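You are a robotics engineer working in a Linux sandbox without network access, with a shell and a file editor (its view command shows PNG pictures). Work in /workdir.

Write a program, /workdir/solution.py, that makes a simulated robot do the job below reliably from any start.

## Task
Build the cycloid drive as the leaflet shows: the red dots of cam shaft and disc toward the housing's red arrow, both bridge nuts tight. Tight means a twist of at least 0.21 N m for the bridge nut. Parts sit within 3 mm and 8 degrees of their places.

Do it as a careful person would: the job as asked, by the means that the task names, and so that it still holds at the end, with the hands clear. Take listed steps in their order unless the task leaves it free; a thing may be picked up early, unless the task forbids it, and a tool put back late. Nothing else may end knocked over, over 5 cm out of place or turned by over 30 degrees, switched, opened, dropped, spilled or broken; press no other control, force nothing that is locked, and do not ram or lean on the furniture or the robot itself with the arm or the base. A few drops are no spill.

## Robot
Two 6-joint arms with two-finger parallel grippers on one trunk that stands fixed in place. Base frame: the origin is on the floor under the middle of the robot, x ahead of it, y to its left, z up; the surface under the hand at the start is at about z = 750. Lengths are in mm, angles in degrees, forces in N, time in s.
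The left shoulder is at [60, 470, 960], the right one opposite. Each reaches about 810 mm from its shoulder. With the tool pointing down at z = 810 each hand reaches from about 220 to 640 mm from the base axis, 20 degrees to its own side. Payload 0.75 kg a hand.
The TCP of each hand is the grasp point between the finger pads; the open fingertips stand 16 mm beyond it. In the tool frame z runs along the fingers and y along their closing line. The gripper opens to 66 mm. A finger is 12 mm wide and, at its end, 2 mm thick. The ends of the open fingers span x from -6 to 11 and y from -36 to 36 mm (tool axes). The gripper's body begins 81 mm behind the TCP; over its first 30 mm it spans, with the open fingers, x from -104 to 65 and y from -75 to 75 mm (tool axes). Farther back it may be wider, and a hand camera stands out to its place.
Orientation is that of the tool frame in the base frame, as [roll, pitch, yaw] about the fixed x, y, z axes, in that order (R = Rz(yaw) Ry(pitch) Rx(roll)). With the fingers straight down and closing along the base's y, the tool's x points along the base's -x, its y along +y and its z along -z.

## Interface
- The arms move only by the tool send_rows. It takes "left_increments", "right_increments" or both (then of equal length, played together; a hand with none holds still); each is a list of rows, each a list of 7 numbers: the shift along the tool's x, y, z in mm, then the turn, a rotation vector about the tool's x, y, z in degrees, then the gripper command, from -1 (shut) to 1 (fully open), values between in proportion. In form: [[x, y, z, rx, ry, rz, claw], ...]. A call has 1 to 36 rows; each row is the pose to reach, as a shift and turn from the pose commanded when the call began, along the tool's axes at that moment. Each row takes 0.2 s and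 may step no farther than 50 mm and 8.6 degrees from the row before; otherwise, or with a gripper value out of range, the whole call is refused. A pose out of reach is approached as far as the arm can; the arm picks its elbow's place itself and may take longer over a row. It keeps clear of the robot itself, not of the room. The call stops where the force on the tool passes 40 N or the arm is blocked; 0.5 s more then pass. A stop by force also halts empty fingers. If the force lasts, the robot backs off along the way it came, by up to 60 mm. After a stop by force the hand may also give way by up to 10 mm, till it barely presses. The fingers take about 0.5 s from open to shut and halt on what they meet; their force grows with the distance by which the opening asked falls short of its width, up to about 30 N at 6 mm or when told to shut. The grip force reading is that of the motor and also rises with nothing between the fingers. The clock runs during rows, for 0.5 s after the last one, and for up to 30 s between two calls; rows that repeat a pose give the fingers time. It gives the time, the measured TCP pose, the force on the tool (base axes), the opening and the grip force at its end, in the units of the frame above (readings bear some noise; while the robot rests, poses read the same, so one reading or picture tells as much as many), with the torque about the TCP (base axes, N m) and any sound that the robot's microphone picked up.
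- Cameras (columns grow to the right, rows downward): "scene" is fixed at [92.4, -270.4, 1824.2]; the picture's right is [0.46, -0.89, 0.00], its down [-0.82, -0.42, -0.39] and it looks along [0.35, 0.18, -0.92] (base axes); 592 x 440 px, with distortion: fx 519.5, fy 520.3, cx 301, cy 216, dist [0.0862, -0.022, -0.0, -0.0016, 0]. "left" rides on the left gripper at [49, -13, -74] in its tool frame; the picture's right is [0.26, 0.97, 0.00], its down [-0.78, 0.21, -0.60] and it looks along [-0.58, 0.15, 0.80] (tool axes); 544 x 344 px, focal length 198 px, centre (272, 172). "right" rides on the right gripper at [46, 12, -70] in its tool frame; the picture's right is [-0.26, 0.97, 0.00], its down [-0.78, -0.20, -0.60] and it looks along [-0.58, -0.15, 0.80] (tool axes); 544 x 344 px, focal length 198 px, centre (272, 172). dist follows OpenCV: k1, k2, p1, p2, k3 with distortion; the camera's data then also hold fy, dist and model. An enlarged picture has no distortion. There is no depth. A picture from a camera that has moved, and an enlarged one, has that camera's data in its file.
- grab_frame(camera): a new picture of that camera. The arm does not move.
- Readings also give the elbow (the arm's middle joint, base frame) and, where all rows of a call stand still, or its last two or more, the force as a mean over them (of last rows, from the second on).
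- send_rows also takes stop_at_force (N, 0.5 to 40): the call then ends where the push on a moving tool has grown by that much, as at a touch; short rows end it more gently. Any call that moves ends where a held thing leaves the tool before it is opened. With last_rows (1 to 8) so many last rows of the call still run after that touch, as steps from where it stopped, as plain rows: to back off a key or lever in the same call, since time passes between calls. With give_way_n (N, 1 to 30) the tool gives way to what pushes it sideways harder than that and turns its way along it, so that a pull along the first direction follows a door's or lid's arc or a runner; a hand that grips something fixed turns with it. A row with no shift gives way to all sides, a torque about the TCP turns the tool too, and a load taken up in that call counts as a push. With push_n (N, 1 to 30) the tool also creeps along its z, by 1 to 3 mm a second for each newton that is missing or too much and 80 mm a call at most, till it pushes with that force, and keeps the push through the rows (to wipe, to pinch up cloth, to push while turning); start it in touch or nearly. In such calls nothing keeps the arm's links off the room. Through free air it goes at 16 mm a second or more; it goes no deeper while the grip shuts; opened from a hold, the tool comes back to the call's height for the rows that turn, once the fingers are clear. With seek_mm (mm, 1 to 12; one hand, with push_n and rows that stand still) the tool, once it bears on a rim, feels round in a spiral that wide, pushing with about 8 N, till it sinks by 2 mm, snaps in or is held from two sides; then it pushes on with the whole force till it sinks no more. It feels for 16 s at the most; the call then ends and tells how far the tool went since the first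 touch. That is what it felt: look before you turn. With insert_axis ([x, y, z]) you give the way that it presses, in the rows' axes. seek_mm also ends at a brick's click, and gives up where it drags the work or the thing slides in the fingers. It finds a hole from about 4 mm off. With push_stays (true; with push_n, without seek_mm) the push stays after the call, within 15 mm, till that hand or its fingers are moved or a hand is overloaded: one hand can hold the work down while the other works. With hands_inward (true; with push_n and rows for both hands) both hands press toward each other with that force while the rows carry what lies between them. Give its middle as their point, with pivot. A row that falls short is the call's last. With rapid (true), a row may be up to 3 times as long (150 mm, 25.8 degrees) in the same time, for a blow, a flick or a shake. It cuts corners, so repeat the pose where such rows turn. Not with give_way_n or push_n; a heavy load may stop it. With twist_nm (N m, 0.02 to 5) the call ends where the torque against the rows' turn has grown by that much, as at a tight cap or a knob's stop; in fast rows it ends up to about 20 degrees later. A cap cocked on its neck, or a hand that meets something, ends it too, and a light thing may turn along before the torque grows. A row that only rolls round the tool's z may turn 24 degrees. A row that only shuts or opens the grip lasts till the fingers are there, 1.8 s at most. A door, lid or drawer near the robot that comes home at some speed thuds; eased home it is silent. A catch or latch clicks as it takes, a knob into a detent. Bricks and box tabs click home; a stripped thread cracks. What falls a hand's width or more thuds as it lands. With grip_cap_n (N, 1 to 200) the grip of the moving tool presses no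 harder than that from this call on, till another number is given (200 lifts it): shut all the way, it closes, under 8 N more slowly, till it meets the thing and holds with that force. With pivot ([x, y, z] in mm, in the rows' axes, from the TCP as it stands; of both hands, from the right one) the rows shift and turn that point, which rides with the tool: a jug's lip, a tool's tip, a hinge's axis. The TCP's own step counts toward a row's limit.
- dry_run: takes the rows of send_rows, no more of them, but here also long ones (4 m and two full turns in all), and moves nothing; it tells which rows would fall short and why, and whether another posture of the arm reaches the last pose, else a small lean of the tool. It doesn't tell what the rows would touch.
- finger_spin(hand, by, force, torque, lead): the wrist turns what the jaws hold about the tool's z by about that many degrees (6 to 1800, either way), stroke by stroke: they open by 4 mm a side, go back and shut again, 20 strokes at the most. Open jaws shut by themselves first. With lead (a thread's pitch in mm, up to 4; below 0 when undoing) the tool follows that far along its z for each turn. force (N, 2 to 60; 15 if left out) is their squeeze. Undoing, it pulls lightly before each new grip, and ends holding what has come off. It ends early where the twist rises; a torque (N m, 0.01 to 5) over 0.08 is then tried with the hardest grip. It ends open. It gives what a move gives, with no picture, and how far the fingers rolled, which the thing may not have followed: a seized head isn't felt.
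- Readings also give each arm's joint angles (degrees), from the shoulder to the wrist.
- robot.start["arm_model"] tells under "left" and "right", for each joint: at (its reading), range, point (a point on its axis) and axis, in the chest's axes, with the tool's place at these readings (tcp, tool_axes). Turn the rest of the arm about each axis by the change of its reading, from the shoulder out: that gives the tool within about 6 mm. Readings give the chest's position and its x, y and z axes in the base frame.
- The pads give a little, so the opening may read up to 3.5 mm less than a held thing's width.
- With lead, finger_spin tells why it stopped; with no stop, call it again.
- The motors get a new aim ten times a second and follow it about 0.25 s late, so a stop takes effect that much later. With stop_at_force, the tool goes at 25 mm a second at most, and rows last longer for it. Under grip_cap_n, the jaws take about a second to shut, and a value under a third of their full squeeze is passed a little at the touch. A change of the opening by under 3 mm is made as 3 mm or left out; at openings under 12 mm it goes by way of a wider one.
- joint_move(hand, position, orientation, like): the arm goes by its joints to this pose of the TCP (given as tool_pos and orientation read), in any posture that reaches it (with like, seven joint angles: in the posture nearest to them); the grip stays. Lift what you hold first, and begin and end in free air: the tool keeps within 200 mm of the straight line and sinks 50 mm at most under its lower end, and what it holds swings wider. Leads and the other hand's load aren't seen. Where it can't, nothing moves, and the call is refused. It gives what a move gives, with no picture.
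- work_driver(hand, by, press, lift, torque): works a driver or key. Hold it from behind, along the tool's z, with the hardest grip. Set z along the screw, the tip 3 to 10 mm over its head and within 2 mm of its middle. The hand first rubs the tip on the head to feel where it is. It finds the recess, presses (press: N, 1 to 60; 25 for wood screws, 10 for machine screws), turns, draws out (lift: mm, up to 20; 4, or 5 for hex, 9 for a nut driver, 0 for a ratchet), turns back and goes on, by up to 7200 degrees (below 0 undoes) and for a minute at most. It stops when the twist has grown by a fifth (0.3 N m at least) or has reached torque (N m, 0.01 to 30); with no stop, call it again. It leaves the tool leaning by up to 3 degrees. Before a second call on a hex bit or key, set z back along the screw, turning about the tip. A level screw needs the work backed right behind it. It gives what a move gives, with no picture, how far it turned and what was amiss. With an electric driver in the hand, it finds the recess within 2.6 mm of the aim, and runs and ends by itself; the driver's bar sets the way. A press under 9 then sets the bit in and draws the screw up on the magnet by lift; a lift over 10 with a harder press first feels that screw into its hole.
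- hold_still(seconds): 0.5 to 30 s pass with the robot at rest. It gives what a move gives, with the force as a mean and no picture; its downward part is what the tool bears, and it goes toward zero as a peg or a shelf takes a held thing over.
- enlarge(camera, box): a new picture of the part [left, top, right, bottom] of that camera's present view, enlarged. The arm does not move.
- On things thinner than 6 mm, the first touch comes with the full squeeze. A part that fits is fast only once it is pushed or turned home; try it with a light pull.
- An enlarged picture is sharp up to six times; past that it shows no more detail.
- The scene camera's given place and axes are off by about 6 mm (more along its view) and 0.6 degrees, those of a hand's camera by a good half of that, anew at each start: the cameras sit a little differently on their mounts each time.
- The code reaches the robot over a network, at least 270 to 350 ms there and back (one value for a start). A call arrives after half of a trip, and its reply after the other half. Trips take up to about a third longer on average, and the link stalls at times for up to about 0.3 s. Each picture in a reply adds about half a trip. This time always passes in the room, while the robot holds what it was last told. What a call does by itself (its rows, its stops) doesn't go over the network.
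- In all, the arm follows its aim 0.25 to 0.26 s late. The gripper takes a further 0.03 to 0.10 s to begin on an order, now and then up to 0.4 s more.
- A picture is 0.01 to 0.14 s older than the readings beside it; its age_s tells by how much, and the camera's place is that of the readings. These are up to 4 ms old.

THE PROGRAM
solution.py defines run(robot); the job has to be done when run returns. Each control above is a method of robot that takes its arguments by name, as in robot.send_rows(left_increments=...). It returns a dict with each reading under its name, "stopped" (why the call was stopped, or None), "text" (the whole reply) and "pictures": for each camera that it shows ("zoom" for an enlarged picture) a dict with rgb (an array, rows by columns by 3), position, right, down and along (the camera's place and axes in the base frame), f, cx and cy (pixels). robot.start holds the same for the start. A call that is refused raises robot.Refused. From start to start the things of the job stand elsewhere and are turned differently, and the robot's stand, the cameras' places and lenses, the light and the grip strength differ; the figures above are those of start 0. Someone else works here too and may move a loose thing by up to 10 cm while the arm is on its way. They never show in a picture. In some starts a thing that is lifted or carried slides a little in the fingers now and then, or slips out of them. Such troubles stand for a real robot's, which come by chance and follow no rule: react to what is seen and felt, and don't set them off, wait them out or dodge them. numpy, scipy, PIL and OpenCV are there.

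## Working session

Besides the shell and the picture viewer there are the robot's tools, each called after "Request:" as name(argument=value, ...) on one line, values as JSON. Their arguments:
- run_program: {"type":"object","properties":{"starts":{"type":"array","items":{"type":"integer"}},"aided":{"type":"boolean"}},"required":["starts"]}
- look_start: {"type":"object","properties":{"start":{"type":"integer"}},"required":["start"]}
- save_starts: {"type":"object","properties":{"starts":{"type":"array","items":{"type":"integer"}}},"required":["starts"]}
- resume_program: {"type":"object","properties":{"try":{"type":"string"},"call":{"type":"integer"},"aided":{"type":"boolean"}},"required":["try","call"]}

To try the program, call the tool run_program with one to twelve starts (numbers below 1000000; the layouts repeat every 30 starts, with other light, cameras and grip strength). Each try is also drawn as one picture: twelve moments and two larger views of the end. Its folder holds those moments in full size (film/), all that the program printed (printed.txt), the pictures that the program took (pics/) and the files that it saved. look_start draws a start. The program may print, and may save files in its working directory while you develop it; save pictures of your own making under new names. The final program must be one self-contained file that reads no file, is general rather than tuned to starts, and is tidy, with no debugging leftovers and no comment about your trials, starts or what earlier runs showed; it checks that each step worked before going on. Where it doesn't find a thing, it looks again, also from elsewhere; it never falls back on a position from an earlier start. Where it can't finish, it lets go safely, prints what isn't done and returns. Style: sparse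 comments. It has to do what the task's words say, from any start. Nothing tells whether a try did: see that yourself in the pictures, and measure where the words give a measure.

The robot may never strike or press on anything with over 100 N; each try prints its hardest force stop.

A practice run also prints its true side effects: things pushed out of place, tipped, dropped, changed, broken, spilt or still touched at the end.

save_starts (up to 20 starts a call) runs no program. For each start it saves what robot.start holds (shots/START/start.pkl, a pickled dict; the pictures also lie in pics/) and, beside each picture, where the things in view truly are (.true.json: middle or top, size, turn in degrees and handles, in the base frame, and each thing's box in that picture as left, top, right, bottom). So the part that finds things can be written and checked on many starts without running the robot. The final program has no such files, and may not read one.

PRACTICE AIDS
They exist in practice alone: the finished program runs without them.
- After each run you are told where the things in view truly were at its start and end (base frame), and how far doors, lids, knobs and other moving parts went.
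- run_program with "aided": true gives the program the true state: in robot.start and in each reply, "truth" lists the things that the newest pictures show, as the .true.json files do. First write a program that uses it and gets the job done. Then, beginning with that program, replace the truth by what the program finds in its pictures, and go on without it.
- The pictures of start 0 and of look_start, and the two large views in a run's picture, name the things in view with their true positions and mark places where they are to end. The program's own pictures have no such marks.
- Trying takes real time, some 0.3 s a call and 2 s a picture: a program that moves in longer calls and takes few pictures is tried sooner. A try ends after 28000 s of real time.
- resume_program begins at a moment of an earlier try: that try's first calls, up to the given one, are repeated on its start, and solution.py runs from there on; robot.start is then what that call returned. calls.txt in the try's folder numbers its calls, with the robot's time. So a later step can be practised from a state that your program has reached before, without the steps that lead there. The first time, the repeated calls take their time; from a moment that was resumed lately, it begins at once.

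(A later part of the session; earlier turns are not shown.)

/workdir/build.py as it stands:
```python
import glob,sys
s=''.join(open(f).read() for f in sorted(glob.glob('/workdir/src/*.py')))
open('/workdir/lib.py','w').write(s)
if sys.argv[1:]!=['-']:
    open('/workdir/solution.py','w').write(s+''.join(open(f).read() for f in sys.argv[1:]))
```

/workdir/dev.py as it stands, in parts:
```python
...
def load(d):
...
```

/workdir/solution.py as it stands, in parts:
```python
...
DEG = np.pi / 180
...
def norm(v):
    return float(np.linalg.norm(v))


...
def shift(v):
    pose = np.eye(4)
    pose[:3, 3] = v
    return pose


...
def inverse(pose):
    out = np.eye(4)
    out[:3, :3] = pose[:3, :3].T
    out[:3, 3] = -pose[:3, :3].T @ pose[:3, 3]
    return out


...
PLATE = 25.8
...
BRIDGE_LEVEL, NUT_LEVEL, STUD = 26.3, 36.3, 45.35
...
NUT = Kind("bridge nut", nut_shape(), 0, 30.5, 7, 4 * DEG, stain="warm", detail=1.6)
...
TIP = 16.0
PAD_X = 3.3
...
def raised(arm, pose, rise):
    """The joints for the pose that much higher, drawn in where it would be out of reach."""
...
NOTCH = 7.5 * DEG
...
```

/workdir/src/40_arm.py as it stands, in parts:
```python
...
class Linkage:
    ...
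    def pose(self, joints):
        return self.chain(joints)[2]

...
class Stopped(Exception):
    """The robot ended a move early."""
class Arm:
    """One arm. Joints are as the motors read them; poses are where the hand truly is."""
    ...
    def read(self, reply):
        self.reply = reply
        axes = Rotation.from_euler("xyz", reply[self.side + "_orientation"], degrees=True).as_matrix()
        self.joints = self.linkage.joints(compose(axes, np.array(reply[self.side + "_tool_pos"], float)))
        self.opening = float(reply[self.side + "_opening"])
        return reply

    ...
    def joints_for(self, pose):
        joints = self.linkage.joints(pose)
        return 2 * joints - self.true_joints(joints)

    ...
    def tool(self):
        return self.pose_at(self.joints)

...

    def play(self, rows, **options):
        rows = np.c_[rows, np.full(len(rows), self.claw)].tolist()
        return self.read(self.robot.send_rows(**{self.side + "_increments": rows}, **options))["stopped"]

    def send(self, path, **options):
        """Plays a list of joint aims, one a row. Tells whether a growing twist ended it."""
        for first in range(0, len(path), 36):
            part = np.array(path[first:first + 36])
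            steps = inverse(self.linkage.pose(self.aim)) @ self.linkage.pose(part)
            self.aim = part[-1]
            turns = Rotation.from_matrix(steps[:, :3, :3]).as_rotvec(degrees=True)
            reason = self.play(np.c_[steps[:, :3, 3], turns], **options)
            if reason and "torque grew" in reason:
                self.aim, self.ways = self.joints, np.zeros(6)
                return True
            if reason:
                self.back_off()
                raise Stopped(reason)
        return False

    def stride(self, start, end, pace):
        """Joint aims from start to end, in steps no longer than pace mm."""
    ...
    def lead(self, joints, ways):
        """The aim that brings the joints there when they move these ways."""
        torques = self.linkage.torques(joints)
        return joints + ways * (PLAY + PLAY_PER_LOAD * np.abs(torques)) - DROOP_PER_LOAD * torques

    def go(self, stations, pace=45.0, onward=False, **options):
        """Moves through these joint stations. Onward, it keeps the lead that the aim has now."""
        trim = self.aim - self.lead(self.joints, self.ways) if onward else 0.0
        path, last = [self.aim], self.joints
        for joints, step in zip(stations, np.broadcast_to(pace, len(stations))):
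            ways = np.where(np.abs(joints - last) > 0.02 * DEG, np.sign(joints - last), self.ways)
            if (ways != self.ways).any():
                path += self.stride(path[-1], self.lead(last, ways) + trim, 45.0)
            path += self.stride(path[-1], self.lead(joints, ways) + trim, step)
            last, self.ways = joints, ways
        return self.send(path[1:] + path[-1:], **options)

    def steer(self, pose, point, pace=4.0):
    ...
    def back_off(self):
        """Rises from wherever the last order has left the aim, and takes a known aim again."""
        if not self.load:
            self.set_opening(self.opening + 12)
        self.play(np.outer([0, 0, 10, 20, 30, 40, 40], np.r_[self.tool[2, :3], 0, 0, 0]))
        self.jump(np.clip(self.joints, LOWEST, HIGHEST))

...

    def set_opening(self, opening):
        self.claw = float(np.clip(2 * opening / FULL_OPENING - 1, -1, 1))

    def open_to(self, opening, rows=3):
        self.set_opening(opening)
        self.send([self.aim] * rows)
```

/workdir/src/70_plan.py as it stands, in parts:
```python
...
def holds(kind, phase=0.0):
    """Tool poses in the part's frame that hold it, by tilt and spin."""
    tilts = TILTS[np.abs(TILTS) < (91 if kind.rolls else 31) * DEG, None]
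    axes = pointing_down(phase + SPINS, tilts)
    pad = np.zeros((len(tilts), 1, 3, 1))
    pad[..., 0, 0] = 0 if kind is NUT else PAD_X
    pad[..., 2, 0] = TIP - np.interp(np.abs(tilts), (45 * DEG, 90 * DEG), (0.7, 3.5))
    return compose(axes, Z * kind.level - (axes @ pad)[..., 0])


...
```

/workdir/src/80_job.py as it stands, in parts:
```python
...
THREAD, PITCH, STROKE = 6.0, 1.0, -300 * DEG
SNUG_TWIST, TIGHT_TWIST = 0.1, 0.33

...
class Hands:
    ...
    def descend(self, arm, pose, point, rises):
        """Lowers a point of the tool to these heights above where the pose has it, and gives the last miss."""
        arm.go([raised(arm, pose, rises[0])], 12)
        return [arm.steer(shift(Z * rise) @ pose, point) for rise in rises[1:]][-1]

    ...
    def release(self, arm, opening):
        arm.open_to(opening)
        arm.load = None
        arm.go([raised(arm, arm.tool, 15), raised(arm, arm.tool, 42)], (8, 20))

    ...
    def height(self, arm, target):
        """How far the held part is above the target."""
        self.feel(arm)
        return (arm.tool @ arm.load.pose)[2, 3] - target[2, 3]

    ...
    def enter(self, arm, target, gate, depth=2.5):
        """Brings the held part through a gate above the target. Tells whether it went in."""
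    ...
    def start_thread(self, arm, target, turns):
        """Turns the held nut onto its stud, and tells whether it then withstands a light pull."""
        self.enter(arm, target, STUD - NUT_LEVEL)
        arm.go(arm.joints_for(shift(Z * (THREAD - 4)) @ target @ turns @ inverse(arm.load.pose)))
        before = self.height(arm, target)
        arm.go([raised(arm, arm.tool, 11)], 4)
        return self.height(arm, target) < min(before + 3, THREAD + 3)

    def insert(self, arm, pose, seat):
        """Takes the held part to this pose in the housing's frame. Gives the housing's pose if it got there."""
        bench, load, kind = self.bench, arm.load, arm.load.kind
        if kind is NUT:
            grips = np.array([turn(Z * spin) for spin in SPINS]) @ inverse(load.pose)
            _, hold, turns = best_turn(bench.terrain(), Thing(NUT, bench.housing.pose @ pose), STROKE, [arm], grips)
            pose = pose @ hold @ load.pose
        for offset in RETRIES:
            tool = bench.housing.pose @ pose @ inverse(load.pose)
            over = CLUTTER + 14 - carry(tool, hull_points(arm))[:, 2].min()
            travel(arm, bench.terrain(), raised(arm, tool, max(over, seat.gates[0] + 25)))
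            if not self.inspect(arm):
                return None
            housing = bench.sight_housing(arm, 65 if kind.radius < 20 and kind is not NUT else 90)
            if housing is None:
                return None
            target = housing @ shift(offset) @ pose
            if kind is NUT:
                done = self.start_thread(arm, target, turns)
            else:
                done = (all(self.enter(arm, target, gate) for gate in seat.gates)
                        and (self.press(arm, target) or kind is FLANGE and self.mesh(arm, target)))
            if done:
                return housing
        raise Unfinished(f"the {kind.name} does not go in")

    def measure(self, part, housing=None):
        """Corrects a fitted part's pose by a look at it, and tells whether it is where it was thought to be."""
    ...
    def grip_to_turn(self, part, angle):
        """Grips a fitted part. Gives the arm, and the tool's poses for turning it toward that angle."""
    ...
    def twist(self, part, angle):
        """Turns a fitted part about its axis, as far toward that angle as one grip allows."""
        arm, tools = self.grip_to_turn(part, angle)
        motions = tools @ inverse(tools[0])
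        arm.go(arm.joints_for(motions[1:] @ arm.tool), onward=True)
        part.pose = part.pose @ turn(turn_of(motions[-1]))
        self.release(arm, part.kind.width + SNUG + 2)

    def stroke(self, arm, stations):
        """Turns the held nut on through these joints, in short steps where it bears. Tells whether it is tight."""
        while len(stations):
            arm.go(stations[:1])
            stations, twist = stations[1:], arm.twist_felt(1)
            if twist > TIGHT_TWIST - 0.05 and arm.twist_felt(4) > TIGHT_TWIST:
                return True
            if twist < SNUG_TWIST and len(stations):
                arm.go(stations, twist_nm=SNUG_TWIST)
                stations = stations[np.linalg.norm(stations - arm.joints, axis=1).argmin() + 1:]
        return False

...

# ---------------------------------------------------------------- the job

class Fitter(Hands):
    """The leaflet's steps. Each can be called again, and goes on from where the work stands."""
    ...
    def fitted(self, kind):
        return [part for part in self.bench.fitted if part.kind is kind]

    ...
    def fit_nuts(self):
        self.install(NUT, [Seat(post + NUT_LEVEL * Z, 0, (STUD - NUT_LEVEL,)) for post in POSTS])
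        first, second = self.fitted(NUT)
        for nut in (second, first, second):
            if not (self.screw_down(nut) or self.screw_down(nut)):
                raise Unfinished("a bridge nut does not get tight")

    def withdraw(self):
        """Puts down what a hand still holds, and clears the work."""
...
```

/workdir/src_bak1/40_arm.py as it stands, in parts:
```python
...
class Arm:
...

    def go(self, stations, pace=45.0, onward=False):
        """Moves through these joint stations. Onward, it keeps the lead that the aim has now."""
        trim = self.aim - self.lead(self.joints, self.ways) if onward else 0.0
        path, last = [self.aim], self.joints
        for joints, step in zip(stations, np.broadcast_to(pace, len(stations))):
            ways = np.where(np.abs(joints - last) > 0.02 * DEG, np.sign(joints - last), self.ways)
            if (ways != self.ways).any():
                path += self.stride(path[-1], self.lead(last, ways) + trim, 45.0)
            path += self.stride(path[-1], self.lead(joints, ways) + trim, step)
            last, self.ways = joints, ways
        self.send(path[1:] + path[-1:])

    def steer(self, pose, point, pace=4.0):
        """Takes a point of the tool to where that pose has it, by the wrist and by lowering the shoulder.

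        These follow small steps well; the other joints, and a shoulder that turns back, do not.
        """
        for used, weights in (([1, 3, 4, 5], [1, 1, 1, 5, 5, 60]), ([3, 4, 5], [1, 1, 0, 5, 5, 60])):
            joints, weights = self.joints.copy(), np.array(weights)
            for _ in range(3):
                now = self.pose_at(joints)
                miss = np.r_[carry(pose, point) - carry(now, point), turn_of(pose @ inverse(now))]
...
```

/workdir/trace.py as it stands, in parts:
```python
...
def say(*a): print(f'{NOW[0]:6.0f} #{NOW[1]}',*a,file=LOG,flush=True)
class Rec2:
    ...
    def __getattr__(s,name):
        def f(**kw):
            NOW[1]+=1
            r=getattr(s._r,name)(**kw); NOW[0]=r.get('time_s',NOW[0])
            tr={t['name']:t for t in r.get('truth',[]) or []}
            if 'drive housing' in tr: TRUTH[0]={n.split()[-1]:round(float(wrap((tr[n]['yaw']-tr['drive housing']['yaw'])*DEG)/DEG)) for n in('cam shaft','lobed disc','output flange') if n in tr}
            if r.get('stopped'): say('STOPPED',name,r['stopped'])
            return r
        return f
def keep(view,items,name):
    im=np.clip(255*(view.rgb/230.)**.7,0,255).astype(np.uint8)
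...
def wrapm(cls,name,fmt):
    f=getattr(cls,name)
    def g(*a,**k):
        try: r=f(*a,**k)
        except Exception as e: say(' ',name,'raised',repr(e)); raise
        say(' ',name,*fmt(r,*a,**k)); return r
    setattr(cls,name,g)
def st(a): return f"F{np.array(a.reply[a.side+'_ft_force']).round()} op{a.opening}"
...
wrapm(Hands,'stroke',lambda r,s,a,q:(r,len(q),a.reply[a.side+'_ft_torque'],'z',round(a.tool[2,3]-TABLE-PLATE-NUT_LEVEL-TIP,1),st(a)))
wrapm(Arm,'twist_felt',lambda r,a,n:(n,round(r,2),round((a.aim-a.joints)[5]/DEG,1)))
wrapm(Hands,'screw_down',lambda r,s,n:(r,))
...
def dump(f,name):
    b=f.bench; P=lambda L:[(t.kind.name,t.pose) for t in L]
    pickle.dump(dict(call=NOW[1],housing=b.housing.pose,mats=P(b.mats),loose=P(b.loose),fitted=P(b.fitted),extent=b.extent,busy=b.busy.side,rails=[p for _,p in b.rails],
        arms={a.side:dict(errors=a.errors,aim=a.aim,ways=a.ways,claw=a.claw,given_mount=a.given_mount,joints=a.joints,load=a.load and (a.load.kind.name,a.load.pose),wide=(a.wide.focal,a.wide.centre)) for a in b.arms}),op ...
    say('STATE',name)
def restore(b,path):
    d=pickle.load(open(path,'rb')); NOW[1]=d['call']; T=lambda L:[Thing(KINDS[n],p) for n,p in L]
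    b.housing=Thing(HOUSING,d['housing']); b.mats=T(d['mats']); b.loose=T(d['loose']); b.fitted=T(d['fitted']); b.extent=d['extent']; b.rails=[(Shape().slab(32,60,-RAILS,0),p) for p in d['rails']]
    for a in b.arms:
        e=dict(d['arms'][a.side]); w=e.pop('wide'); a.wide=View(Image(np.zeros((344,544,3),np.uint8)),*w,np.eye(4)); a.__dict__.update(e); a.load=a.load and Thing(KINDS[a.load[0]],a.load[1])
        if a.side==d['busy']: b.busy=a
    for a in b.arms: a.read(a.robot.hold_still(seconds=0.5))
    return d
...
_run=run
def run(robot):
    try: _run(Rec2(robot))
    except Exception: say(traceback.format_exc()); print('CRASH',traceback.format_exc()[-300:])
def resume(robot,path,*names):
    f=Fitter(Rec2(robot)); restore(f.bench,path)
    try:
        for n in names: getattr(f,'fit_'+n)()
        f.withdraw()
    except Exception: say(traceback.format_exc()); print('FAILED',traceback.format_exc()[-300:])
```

```bash
cd /workdir && sed -n 20,30p runs/022_start18/trace.txt; sed -n 54,77p runs/022_start18/trace.txt
```

```text
  1278 #63   grip right bridge nut [330.  10. 758.] lean 0 tilt 0 [ 0.57  0.55  2.57 -0.06 -0.24  0.34] F[-3. -4.  0.] op29.6
  1278 #63   best_stop right seat [482. -66. 812.] 0
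  1284 #65   see inspect bridge nut k7 sc 0.74 sh 0.88 d [-0.31  0.15 -0.12  0.01  0.1   0.  ]
  1284 #65   inspect True [-1.12  0.15 12.62] [-0.  0. -1.]
  1284 #66   see sight_housing housing k8 sc 0.88 sh 0.18 d [ 1.14 -0.24  0.06  0.01  0.02  0.17]
  1288 #68   steer [ 0.95  0.12 -0.07] F[-0.  0.  2.] op29.6
  1290 #69   steer [-0.13  0.36 -0.53] F[0. 1. 2.] op29.6
  1292 #70   steer [ 0.36 -0.11 -2.23] F[-12. -13.   5.] op29.2
  1298 #71   wiggle F[ 2.  2. 11.] op29.2
  1298 #71   enter True 9.050000000000004 [ 0.51 -0.07  5.28  0.35 -0.17]
  1312 #74   start_thread True 42 [-1.63  0.27  5.71  0.35 60.4 ] F[  5.   5. -15.] op29.2
  1384 #108   best_stop right seat [ 352. -102.  812.] 0
  1391 #110   see inspect bridge nut k18 sc 0.77 sh 0.82 d [-1.36  0.12  0.22 -0.29 -0.36 -0.  ]
  1391 #110   inspect True [-0.37  0.09 15.66] [ 0.01 -0.   -1.  ]
  1391 #111   see sight_housing housing k19 sc 0.82 sh 0.19 d [-0.62 -0.16 -0.24  0.   -0.05 -0.43]
  1395 #113   steer [0.28 1.67 2.57] F[-1. -0.  2.] op29.2
  1396 #114   steer [-0.56 -0.28 -0.92] F[-1. -1.  1.] op29.2
  1398 #115   steer [0.57 0.23 0.99] F[-2. -4.  1.] op29.2
  1399 #116   steer [ 0.12 -0.11  0.46] F[-2. -2.  1.] op29.2
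  1401 #117   steer [-0.55 -0.87 -4.92] F[-5. -5.  8.] op29.2
  1407 #118   wiggle F[-2. -3.  7.] op29.2
  1407 #118   enter False 9.050000000000004 [ 3.46  2.32  8.76  0.52 -0.62]
  1420 #121   start_thread False 42 [ 7.75 -6.8  14.77  0.45 59.46] F[ 4.  6. -4.] op29.2
  1431 #124   see inspect bridge nut k20 sc 0.76 sh 0.84 d [-0.64  0.06 -1.92 -0.59 -1.   -0.02]
  1431 #124   inspect True [-0.89  0.08 13.74] [ 0.02 -0.01 -1.  ]
  1431 #125   see sight_housing housing k21 sc 0.79 sh 0.19 d [ 0.21 -0.02 -0.21  0.02 -0.05 -0.03]
  1435 #127   steer [0.25 0.08 0.31] F[-0. -1.  2.] op29.2
  1437 #128   steer [0.95 1.46 2.23] F[-1. -3.  2.] op29.2
  1438 #129   steer [1.01 0.29 2.39] F[-3. -4.  1.] op29.2
  1440 #130   steer [-0.61 -0.36  1.8 ] F[-2. -3. -0.] op29.2
  1441 #131   steer [0.32 0.07 1.03] F[-4. -6. -1.] op29.2
  1443 #132   steer [ 0.84 -0.33 -3.87] F[-5. -7.  7.] op29.2
  1448 #133   wiggle F[-4. -4.  9.] op29.2
  1448 #133   enter True 9.050000000000004 [-0.73 -0.14  5.97  0.61 -0.34]
  1462 #136   start_thread True 42 [-1.1  -2.8   5.31  0.77 60.69] F[  2.   1. -19.] op29.2
```

```bash
cd /workdir && python3 - <<'EOF'
import re
p='src/40_arm.py'; s=open(p).read()
s=s.replace('''    def play(self, rows, **options):
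        rows = np.c_[rows, np.full(len(rows), self.claw)].tolist()
        return self.read(self.robot.send_rows(**{self.side + "_increments": rows}, **options))["stopped"]

    def send(self, path, **options):
        """Plays a list of joint aims, one a row. Tells whether a growing twist ended it."""
''','''    def play(self, rows):
        rows = np.c_[rows, np.full(len(rows), self.claw)].tolist()
        return self.read(self.robot.send_rows(**{self.side + "_increments": rows}))["stopped"]

    def send(self, path):
        """Plays a list of joint aims, one a row."""
''')
s=s.replace('''            reason = self.play(np.c_[steps[:, :3, 3], turns], **options)
            if reason and "torque grew" in reason:
                self.aim, self.ways = self.joints, np.zeros(6)
                return True
            if reason:
                self.back_off()
                raise Stopped(reason)
        return False
''','''            reason = self.play(np.c_[steps[:, :3, 3], turns])
            if reason:
                self.back_off()
                raise Stopped(reason)
''')
s=s.replace("def go(self, stations, pace=45.0, onward=False, **options):","def go(self, stations, pace=45.0, onward=False):")
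s=s.replace('''        return self.send(path[1:] + path[-1:], **options)
''','''        self.send(path[1:] + path[-1:])

    def course(self, poses):
        """The aims for a row of closely spaced poses; joints that hardly move on the way get no lead."""
        joints = self.joints_for(poses)
        return self.lead(joints, np.clip(np.gradient(joints, axis=0) / (0.4 * DEG), -1, 1))

    def follow(self, aims):
        self.ways = np.zeros(6)
        self.send(self.stride(self.aim, aims[0], 45.0) + [*aims[1:], aims[-1]])
''')
open(p,'w').write(s)
p='src/80_job.py'; s=open(p).read()
a=s.index('        self.enter(arm, target, STUD - NUT_LEVEL)'); b=s.index('    def insert(')
s=s[:a]+'''        self.enter(arm, target, STUD - NUT_LEVEL)
        if self.height(arm, target) < THREAD + 1.8:
            arm.follow(arm.course(shift(Z * (THREAD - 4)) @ target @ turns @ inverse(arm.load.pose)))
        before = self.height(arm, target)
        arm.go([raised(arm, arm.tool, 8)], 4)
        return self.height(arm, target) < min(before + 3, THREAD + 3)

'''+s[b:]
a=s.index('    def stroke('); b=s.index('# ---------------------------------------------------------------- the job')
s=s[:a]+'''    def stroke(self, arm, tools):
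        """Turns the held nut on through these poses, in short steps where it bears. Tells whether it is tight."""
        aims, count = arm.course(tools)[1:], 1
        while len(aims):
            arm.follow(aims[:count])
            aims, twist = aims[count:], arm.twist_felt(1)
            if twist > TIGHT_TWIST and arm.twist_felt(4) > TIGHT_TWIST:
                return True
            count = 3 if twist < SNUG_TWIST else 1
        return False

    def grip_again(self, arm, tools):
        """Turns the open fingers back round the nut and shuts them. Tells whether they hold it."""
        arm.follow(arm.course(tools[::-1]))
        if norm(arm.tool[:3, 3] - tools[0, :3, 3]) > 2.5:
            self.descend(arm, tools[0], Z * TIP, (12, 6, 1))
        arm.open_to(0)
        return abs(arm.opening - NUT.width + 1) < 3

    def screw_down(self, nut):
        """Turns a started nut, stroke by stroke, till it is tight."""
        arm, turned, tight = None, 0.0, False
        while not tight and turned < 2 * THREAD:
            if arm is None:
                arm, tools = self.grip_to_turn(nut, STROKE)
            tight, sink = self.stroke(arm, tools), (len(tools) - 1) * NOTCH / (2 * np.pi) * PITCH
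            fall = shift(-Z * np.clip(nut.pose[2, 3] - PLATE - NUT_LEVEL, 0, THREAD if tight else sink))
            nut.pose, tools, turned = fall @ nut.pose, fall @ tools, turned + sink
            arm.open_to(NUT.width + 13)
            if tight or turned >= 2 * THREAD or not self.grip_again(arm, tools):
                arm = self.release(arm, NUT.width + 13)
        return tight and self.measure(nut)


'''+s[b:]
s=s.replace("SNUG_TWIST, TIGHT_TWIST = 0.1, 0.33","SNUG_TWIST, TIGHT_TWIST = 0.12, 0.32")
s=s.replace("        arm.go(arm.joints_for(motions[1:] @ arm.tool), onward=True)\n","        arm.follow(arm.course(motions @ arm.tool)[1:])\n")
open(p,'w').write(s)
p='trace.py'; s=open(p).read()
s=s.replace("wrapm(Arm,'twist_felt',lambda r,a,n:(n,round(r,2),round((a.aim-a.joints)[5]/DEG,1)))","""_tw=Arm.twist_felt
def twist_felt(a,n):
    r=_tw(a,n)
    if r>0.11 or n>1: say('  twist_felt',n,round(r,2),round((a.aim-a.joints)[5]/DEG,1),st(a))
    return r
Arm.twist_felt=twist_felt
wrapm(Hands,'grip_again',lambda r,s,a,t:(r,a.tool[:3,3]-t[0,:3,3],st(a)))""")
s=s.replace("            if r.get('stopped'): say('STOPPED',name,r['stopped'])","""            if r.get('stopped'): say('STOPPED',name,r['stopped'])
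            for l in r.get('text','').split('\\n'):
                if 'sound' in l.lower() or 'crack' in l or 'thud' in l: say('SOUND',l[:150])""")
open(p,'w').write(s)
EOF
cat > t7.py <<'EOF'
def run(robot):
    f=Fitter(Rec2(robot)); restore(f.bench,'/workdir/runs/018_start18/state_bridge.pkl')
    try:
        f.fit_nuts()
        nut=f.fitted(NUT)[0]
        arm,tools=f.grip_to_turn(nut,STROKE); aims=arm.course(tools)[1:]
        for k in range(12):
            arm.follow(aims[k:k+1]); arm.twist_felt(2)
        f.release(arm,44)
        f.withdraw()
    except Exception: say(traceback.format_exc()); print('FAILED',traceback.format_exc()[-300:])
EOF
python3 build.py trace.py t7.py && python3 -c "import ast;ast.parse(open('solution.py').read())"
```

```text
(no output)
```

Request:
resume_program(try="018_start18", call=613, aided=true)

```text
start 18: the program ran to its end; ended at 2030 s after 429 calls; force stops 0; side effects: none; picture: runs/023_start18/film.png
truly, at the start (base frame, mm): drive housing middle [408.0, -87.0, 786.0], turned 15.0 degrees; ring pin middle [320.0, 309.0, 771.0], turned -179.0 degrees; ring pin middle [483.0, 165.0, 771.0], turned 117.0 degrees; ring pin middle [431.0, 254.0, 771.0], turned 119.0 degrees; ring pin middle [408.0, 168.0, 771.0], turned -140.0 degrees; ring pin middle [442.0, 323.0, 763.0], turned -66.0 degrees; ring pin middle [310.0, 240.0, 771.0], turned 149.0 degrees; ring pin middle [353.0, 305.0, 771.0], turned -106.0 degrees; ring pin middle [429.0, 289.0, 771.0], turned 43.0 degrees; ring pin middle [273.0, 236.0, 763.0], turned 127.0 degrees; cam shaft middle [324.0, 73.0, 786.0], turned -149.0 degrees; bronze bush middle [387.0, 124.0, 768.0], turned -74.0 degrees; lobed disc middle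 [300.0, -320.0, 768.0], turned 103.0 degrees; output flange middle [371.0, -453.0, 779.0], turned 35.0 degrees; bridge plate middle [457.0, -362.0, 770.0], turned -85.0 degrees; bridge nut middle [481.0, 294.0, 765.0], turned 82.0 degrees
truly, at the end (base frame, mm): drive housing middle [408.0, -88.0, 786.0], turned 15.0 degrees; ring pin middle [420.0, -131.0, 781.0], turned 141.0 degrees; ring pin middle [382.0, -51.0, 781.0], turned 86.0 degrees; ring pin middle [364.0, -76.0, 781.0], turned 88.0 degrees; ring pin middle [411.0, -43.0, 781.0], turned 175.0 degrees; ring pin middle [440.0, -56.0, 781.0], turned 29.0 degrees; lobed disc middle [408.0, -91.0, 786.0], turned 16.0 degrees; output flange middle [408.0, -88.0, 799.0], turned 105.0 degrees; bridge plate middle [408.0, -87.0, 807.0], turned -165.0 degrees; bridge nut middle [342.0, -106.0, 820.0], turned 174.0 degrees; bridge nut middle [473.0, -70.0, 820.0], turned 2.0 degrees; kitting board middle [388.0, -368.0, 757.0], turned -85.0 degrees; table scale tare button middle [494.0, 570.0, 769.0], slid to -0.0 (shut 0.0, open 2.0); grey plug middle [278.0, -720.0, 765.0], turned -90.0 degrees; grey lead middle [376.0, -744.0, 761.0]; grey plug middle [278.0, -768.0, 765.0], turned -90.0 degrees
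truly, parts that move: table scale tare button slides from 0 (shut) to 2 (open) mm: -0 at the start, -0 to -0 on the way, -0 at the end
```

```bash
cd /workdir && grep -n "stroke\|twist_felt\|screw_down\|grip \|grip_again\|start_thread\|enter\|SOUND\|STOPP" runs/023_start18/trace.txt | cut -c1-170
```

```text
3:  1229 #39   see grip bridge nut k2 sc 0.85 sh 1.00 d [ 0.02  0.25  0.08  0.19 -0.58 -0.  ]
7:  1237 #44   grip left bridge nut [488. 297. 766.] lean 0 tilt 0 [-1.24  0.78 -0.32 -0.1   0.37  0.06] F[ 0. -0.  4.] op29.6
17:  1272 #59   see grip bridge nut k6 sc 0.84 sh 1.00 d [ 0.98  0.13 -0.66  0.12 -0.51 -0.  ]
21:  1280 #64   grip right bridge nut [330.  10. 758.] lean 0 tilt 0 [0.22 1.09 0.37 0.4  0.3  0.27] F[-2. -4.  3.] op29.6
30:  1300 #72   enter True 9.050000000000004 [-0.24  0.07  5.79  0.78 -0.37]
31:  1312 #75   start_thread True 42 [-1.08 -1.34  5.17  0.6  60.43] F[  4.   4. -18.] op29.2
38:  1336 #86   see grip bridge nut k13 sc 0.86 sh 1.00 d [ 0.16 -0.09 -0.61 -0.41 -0.19  0.  ]
41:  1342 #90   grip left bridge nut [506. 231. 766.] lean 0 tilt 14 [-0.07 -0.5  -0.44  0.28 -0.05  0.08] F[-0. -0.  5.] op29.2
51:  1378 #105   see grip bridge nut k17 sc 0.84 sh 1.00 d [ 0.95  0.14 -0.67  0.09 -0.36  0.  ]
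54:  1385 #109   grip right bridge nut [340.  10. 758.] lean 0 tilt 0 [-0.05 -0.28  0.28 -0.21 -0.09 -0.05] F[-3. -5.  3.] op29.2
63:  1404 #117   enter True 9.050000000000004 [ 1.21  0.4   6.51  0.27 -0.78]
64:  1416 #120   start_thread True 42 [-1.17  1.18  5.78  0.22 60.31] F[ 14.  13. -13.] op29.2
70:  1431 #127   see grip bridge nut k22 sc 0.83 sh 1.00 d [ 0.37 -0.35  1.24 -0.25  0.34 -0.  ]
74:  1439 #132   grip right bridge nut [483. -66. 825.] lean 0 tilt 0 [ 0.7   0.14 -0.42  0.68 -0.24 -0.4 ] F[8. 8. 4.] op29.2
75:  1463 #147   stroke False 42 [0.22, -0.19, 0.07] z 12.6 F[-8. -8. -4.] op29.2
76:  1477 #151   grip_again True [-0.47 -0.    0.15] F[-1. -3.  0.] op29.2
77:  1501 #166   stroke False 42 [-0.3, 0.1, 0.03] z 10.2 F[9. 8. 1.] op29.2
78:  1514 #170   grip_again True [-1.08 -0.39 -0.85] F[7. 7. 0.] op29.2
79:  1538 #185   stroke False 42 [0.07, -0.29, 0.08] z 8.5 F[-10. -10.  -1.] op29.2
80:  1552 #189   grip_again True [0.34 0.28 0.77] F[7. 8. 1.] op29.2
81:  1576 #204   stroke False 42 [-0.07, 0.35, 0.04] z 9.4 F[10. 10.  1.] op29.2
82:  1589 #208   grip_again True [0.33 0.18 0.69] F[9. 8. 1.] op29.2
83:  1613 #223   stroke False 42 [0.13, 0.02, 0.01] z 8.4 F[-2. -2. -1.] op29.2
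84:  1626 #227   grip_again True [-0.47 -0.1   1.24] F[8. 8. 0.] op29.2
85:  1650 #242   stroke False 42 [0.09, 0.15, 0.06] z 7.8 F[ 0. -1. -0.] op29.2
86:  1664 #246   grip_again True [0.14 0.09 1.11] F[10. 10.  2.] op29.2
87:  1670 #250   twist_felt 1 0.18 1.1 F[-0. -0.  2.] op29.2
88:  1671 #251   twist_felt 1 0.31 1.8 F[-10. -12.  -0.] op29.2
89:  1672 #252   twist_felt 1 0.37 2.4 F[9. 8. 4.] op29.2
90:  1676 #255   twist_felt 4 0.28 2.4 F[9. 8. 4.] op29.2
91:  1678 #256   twist_felt 1 0.47 3.1 F[ 1. -1. -1.] op29.2
92:  1682 #259   twist_felt 4 0.36 3.1 F[ 1. -1. -1.] op29.2
93:  1682 #259   stroke True 42 [-0.02, 0.02, 0.47] z 7.3 F[ 1. -1. -1.] op29.2
97:  1687 #264   screw_down True
98:  1692 #266   see grip bridge nut k25 sc 0.88 sh 1.00 d [ 0.32  0.97  0.46 -0.67  0.4  -0.  ]
101:  1699 #270   grip right bridge nut [ 352. -104.  825.] lean 0 tilt 0 [-0.33 -0.54 -1.56  0.77 -0.24  0.31] F[-1. -3.  4.] op29.2
102:  1723 #285   stroke False 42 [0.01, 0.01, 0.03] z 12.6 F[-0. -2. -2.] op29.2
103:  1736 #289   grip_again True [1.06 0.61 2.08] F[1. 1. 0.] op29.2
104:  1741 #292   twist_felt 1 0.13 0.7 F[-2. -4.  3.] op29.2
105:  1760 #304   stroke False 42 [0.03, -0.03, 0.04] z 12.0 F[-1. -1.  0.] op29.2
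106:  1773 #308   grip_again True [0.67 0.4  1.74] F[0. 2. 1.] op29.2
107:  1797 #323   stroke False 42 [-0.12, 0.26, 0.0] z 11.1 F[ 1.  2. -0.] op29.2
110:  1815 #330   grip_again True [0.22 0.61 1.36] F[-6. -8.  2.] op29.2
111:  1839 #345   stroke False 42 [0.14, 0.06, 0.05] z 9.6 F[ 0. -1. -3.] op29.2
114:  1857 #352   grip_again True [-0.08  0.5   0.6 ] F[-4. -6. -1.] op29.2
115:  1868 #359   twist_felt 1 0.12 0.4 F[-2. -3.  0.] op29.2
116:  1881 #367   stroke False 42 [-0.2, -0.17, 0.07] z 8.2 F[ 1.  2. -3.] op29.2
117:  1895 #371   grip_again True [1.22 1.   1.4 ] F[-2. -1. -0.] op29.2
118:  1898 #373   twist_felt 1 0.14 0.6 F[ 0. -1.  2.] op29.2
119:  1918 #386   stroke False 42 [-0.11, 0.3, 0.0] z 8.3 F[2. 4. 0.] op29.2
120:  1932 #390   grip_again True [0.92 0.61 1.95] F[1. 1. 0.] op29.2
121:  1936 #393   twist_felt 1 0.12 1.1 F[-2. -2.  4.] op29.2
122:  1938 #394   twist_felt 1 0.18 0.9 F[-2. -4.  4.] op29.2
123:  1939 #395   twist_felt 1 0.18 1.3 F[-1. -1.  5.] op29.2
124:  1940 #396   twist_felt 1 0.27 1.8 F[-2. -4.  4.] op29.2
125:  1942 #397   twist_felt 1 0.35 2.8 F[-2. -4.  3.] op29.2
126:  1945 #400   twist_felt 4 0.27 2.8 F[-2. -4.  3.] op29.2
127:  1947 #401   twist_felt 1 0.44 3.2 F[-2. -5.  3.] op29.2
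128:  1951 #404   twist_felt 4 0.33 3.2 F[-2. -5.  3.] op29.2
129:  1951 #404   stroke True 42 [0.2, -0.05, 0.44] z 8.3 F[-2. -5.  3.] op29.2
133:  1956 #409   screw_down True
134:  1960 #411   see grip bridge nut k28 sc 0.83 sh 1.00 d [ 0.91  0.3   1.43 -0.09  0.48 -0.  ]
138:  1969 #416   grip right bridge nut [483. -67. 820.] lean 0 tilt 0 [-0.72 -0.19  3.86 -0.   -0.4  -0.04] F[6. 7. 3.] op29.2
139:  1970 #417   twist_felt 1 0.37 3.0 F[16. 14.  0.] op29.2
140:  1974 #420   twist_felt 4 0.34 3.0 F[16. 14.  0.] op29.2
141:  1974 #420   stroke True 42 [-0.14, 0.19, 0.37] z 3.6 F[16. 14.  0.] op29.2
145:  1980 #425   screw_down True
147:  1983 #427   see grip bridge nut k31 sc 0.85 sh 1.00 d [ 0.1   0.83  1.11 -0.01 -0.    0.  ]
151:  1992 #432   grip right bridge nut [ 353. -104.  820.] lean 0 tilt 0 [ 0.02  0.03  2.42  0.16 -0.76 -0.02] F[-3. -5.  1.] op30.0
152:  1994 #434   twist_felt 2 -0.0 0.5 F[6. 7. 2.] op29.6
153:  1997 #436   twist_felt 2 0.08 1.3 F[5. 7. 0.] op29.2
154:  1999 #438   twist_felt 2 0.3 2.2 F[ 3.  2. -4.] op29.2
155:  2002 #440   twist_felt 2 0.09 0.9 F[ 4.  3. -5.] op28.9
156:  2004 #442   twist_felt 2 0.52 4.0 F[ 6.  4. -2.] op28.9
157:  2007 #444   twist_felt 2 0.18 0.9 F[ 3.  1. -2.] op28.1
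158:  2010 #446   twist_felt 2 0.1 1.1 F[ 1. -3. -4.] op27.3
159:  2012 #448   twist_felt 2 0.7 4.6 F[ 2. -1. -0.] op26.9
160:  2015 #450   twist_felt 2 0.86 6.0 F[ 2. -2.  1.] op26.9
161:  2017 #452   twist_felt 2 0.32 1.4 F[-2. -8. -0.] op25.0
162:  2020 #454   twist_felt 2 0.55 3.5 F[-1. -6.  7.] op23.8
163:  2022 #456   twist_felt 2 0.29 2.2 F[ -5. -11.   8.] op21.1
```

```bash
cd /workdir && python3 - <<'EOF'
p='src/40_arm.py'; s=open(p).read()
a=s.index('    def twist_felt('); b=s.index('    def set_opening')
s=s[:a]+s[b:]
s=s.replace('''        self.opening = float(reply[self.side + "_opening"])
''','''        self.opening, self.twist = float(reply[self.side + "_opening"]), reply[self.side + "_ft_torque"][2]
''')
open(p,'w').write(s)
p='src/80_job.py'; s=open(p).read()
a=s.index('        aims, count = arm.course(tools)[1:], 1'); b=s.index('    def grip_again(')
s=s[:a]+'''        aims, count, peaks = arm.course(tools)[1:], 1, 0
        while len(aims) and peaks < 2:
            arm.follow(aims[:count])
            aims, count = aims[count:], 3 if arm.twist < SNUG_TWIST and not peaks else 1
            peaks += arm.twist > TIGHT_TWIST
        return peaks == 2

'''+s[b:]
open(p,'w').write(s)
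p='src/70_plan.py'; s=open(p).read()
s=s.replace("pad[..., 0, 0] = 0 if kind is NUT else PAD_X","pad[..., 0, 0] = 1.2 if kind is NUT else PAD_X")
open(p,'w').write(s)
p='trace.py'; s=open(p).read()
a=s.index('_tw=Arm.twist_felt'); b=s.index("wrapm(Hands,'grip_again'")
s=s[:a]+'''_fo=Arm.follow
def follow(a,aims):
    _fo(a,aims)
    if a.twist>0.17 and a.opening<31: say('  twist',len(aims),a.twist,round((a.aim-a.joints)[5]/DEG,1),st(a))
Arm.follow=follow
'''+s[b:]
s=s.replace('''    try: _run(Rec2(robot))
''','''    try:
        R=Rec2(robot); _run(R); verdict(R)
''')
s=s.replace('''def resume(robot''','''def verdict(R):
    if 'truth' not in R.start: return
    r=R.grab_frame(camera='scene'); pickle.dump(r.get('truth'),open('end_truth.pkl','wb')); say('END',TRUTH[0])
def resume(robot''')
open(p,'w').write(s)
EOF
python3 build.py trace.py && python3 -c "import ast;ast.parse(open('solution.py').read())"; ls runs/023_start18 | head -30; cat runs/023_start18/*.json 2>/dev/null | head -c 600
```

```text
calls.txt
film
film.png
k000_study.jpg
k001_study.jpg
k002_grip.jpg
k003_inspect.jpg
k004_study.jpg
k005_study.jpg
k006_grip.jpg
k007_inspect.jpg
k008_sight_housing.jpg
k009_sight_housing.jpg
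k010_measure.jpg
k011_study.jpg
k012_study.jpg
k013_grip.jpg
k014_inspect.jpg
k015_study.jpg
k016_study.jpg
k017_grip.jpg
k018_inspect.jpg
k019_sight_housing.jpg
k020_sight_housing.jpg
k021_measure.jpg
k022_grip.jpg
k023_sight_housing.jpg
k024_measure.jpg
k025_grip.jpg
k026_sight_housing.jpg
```

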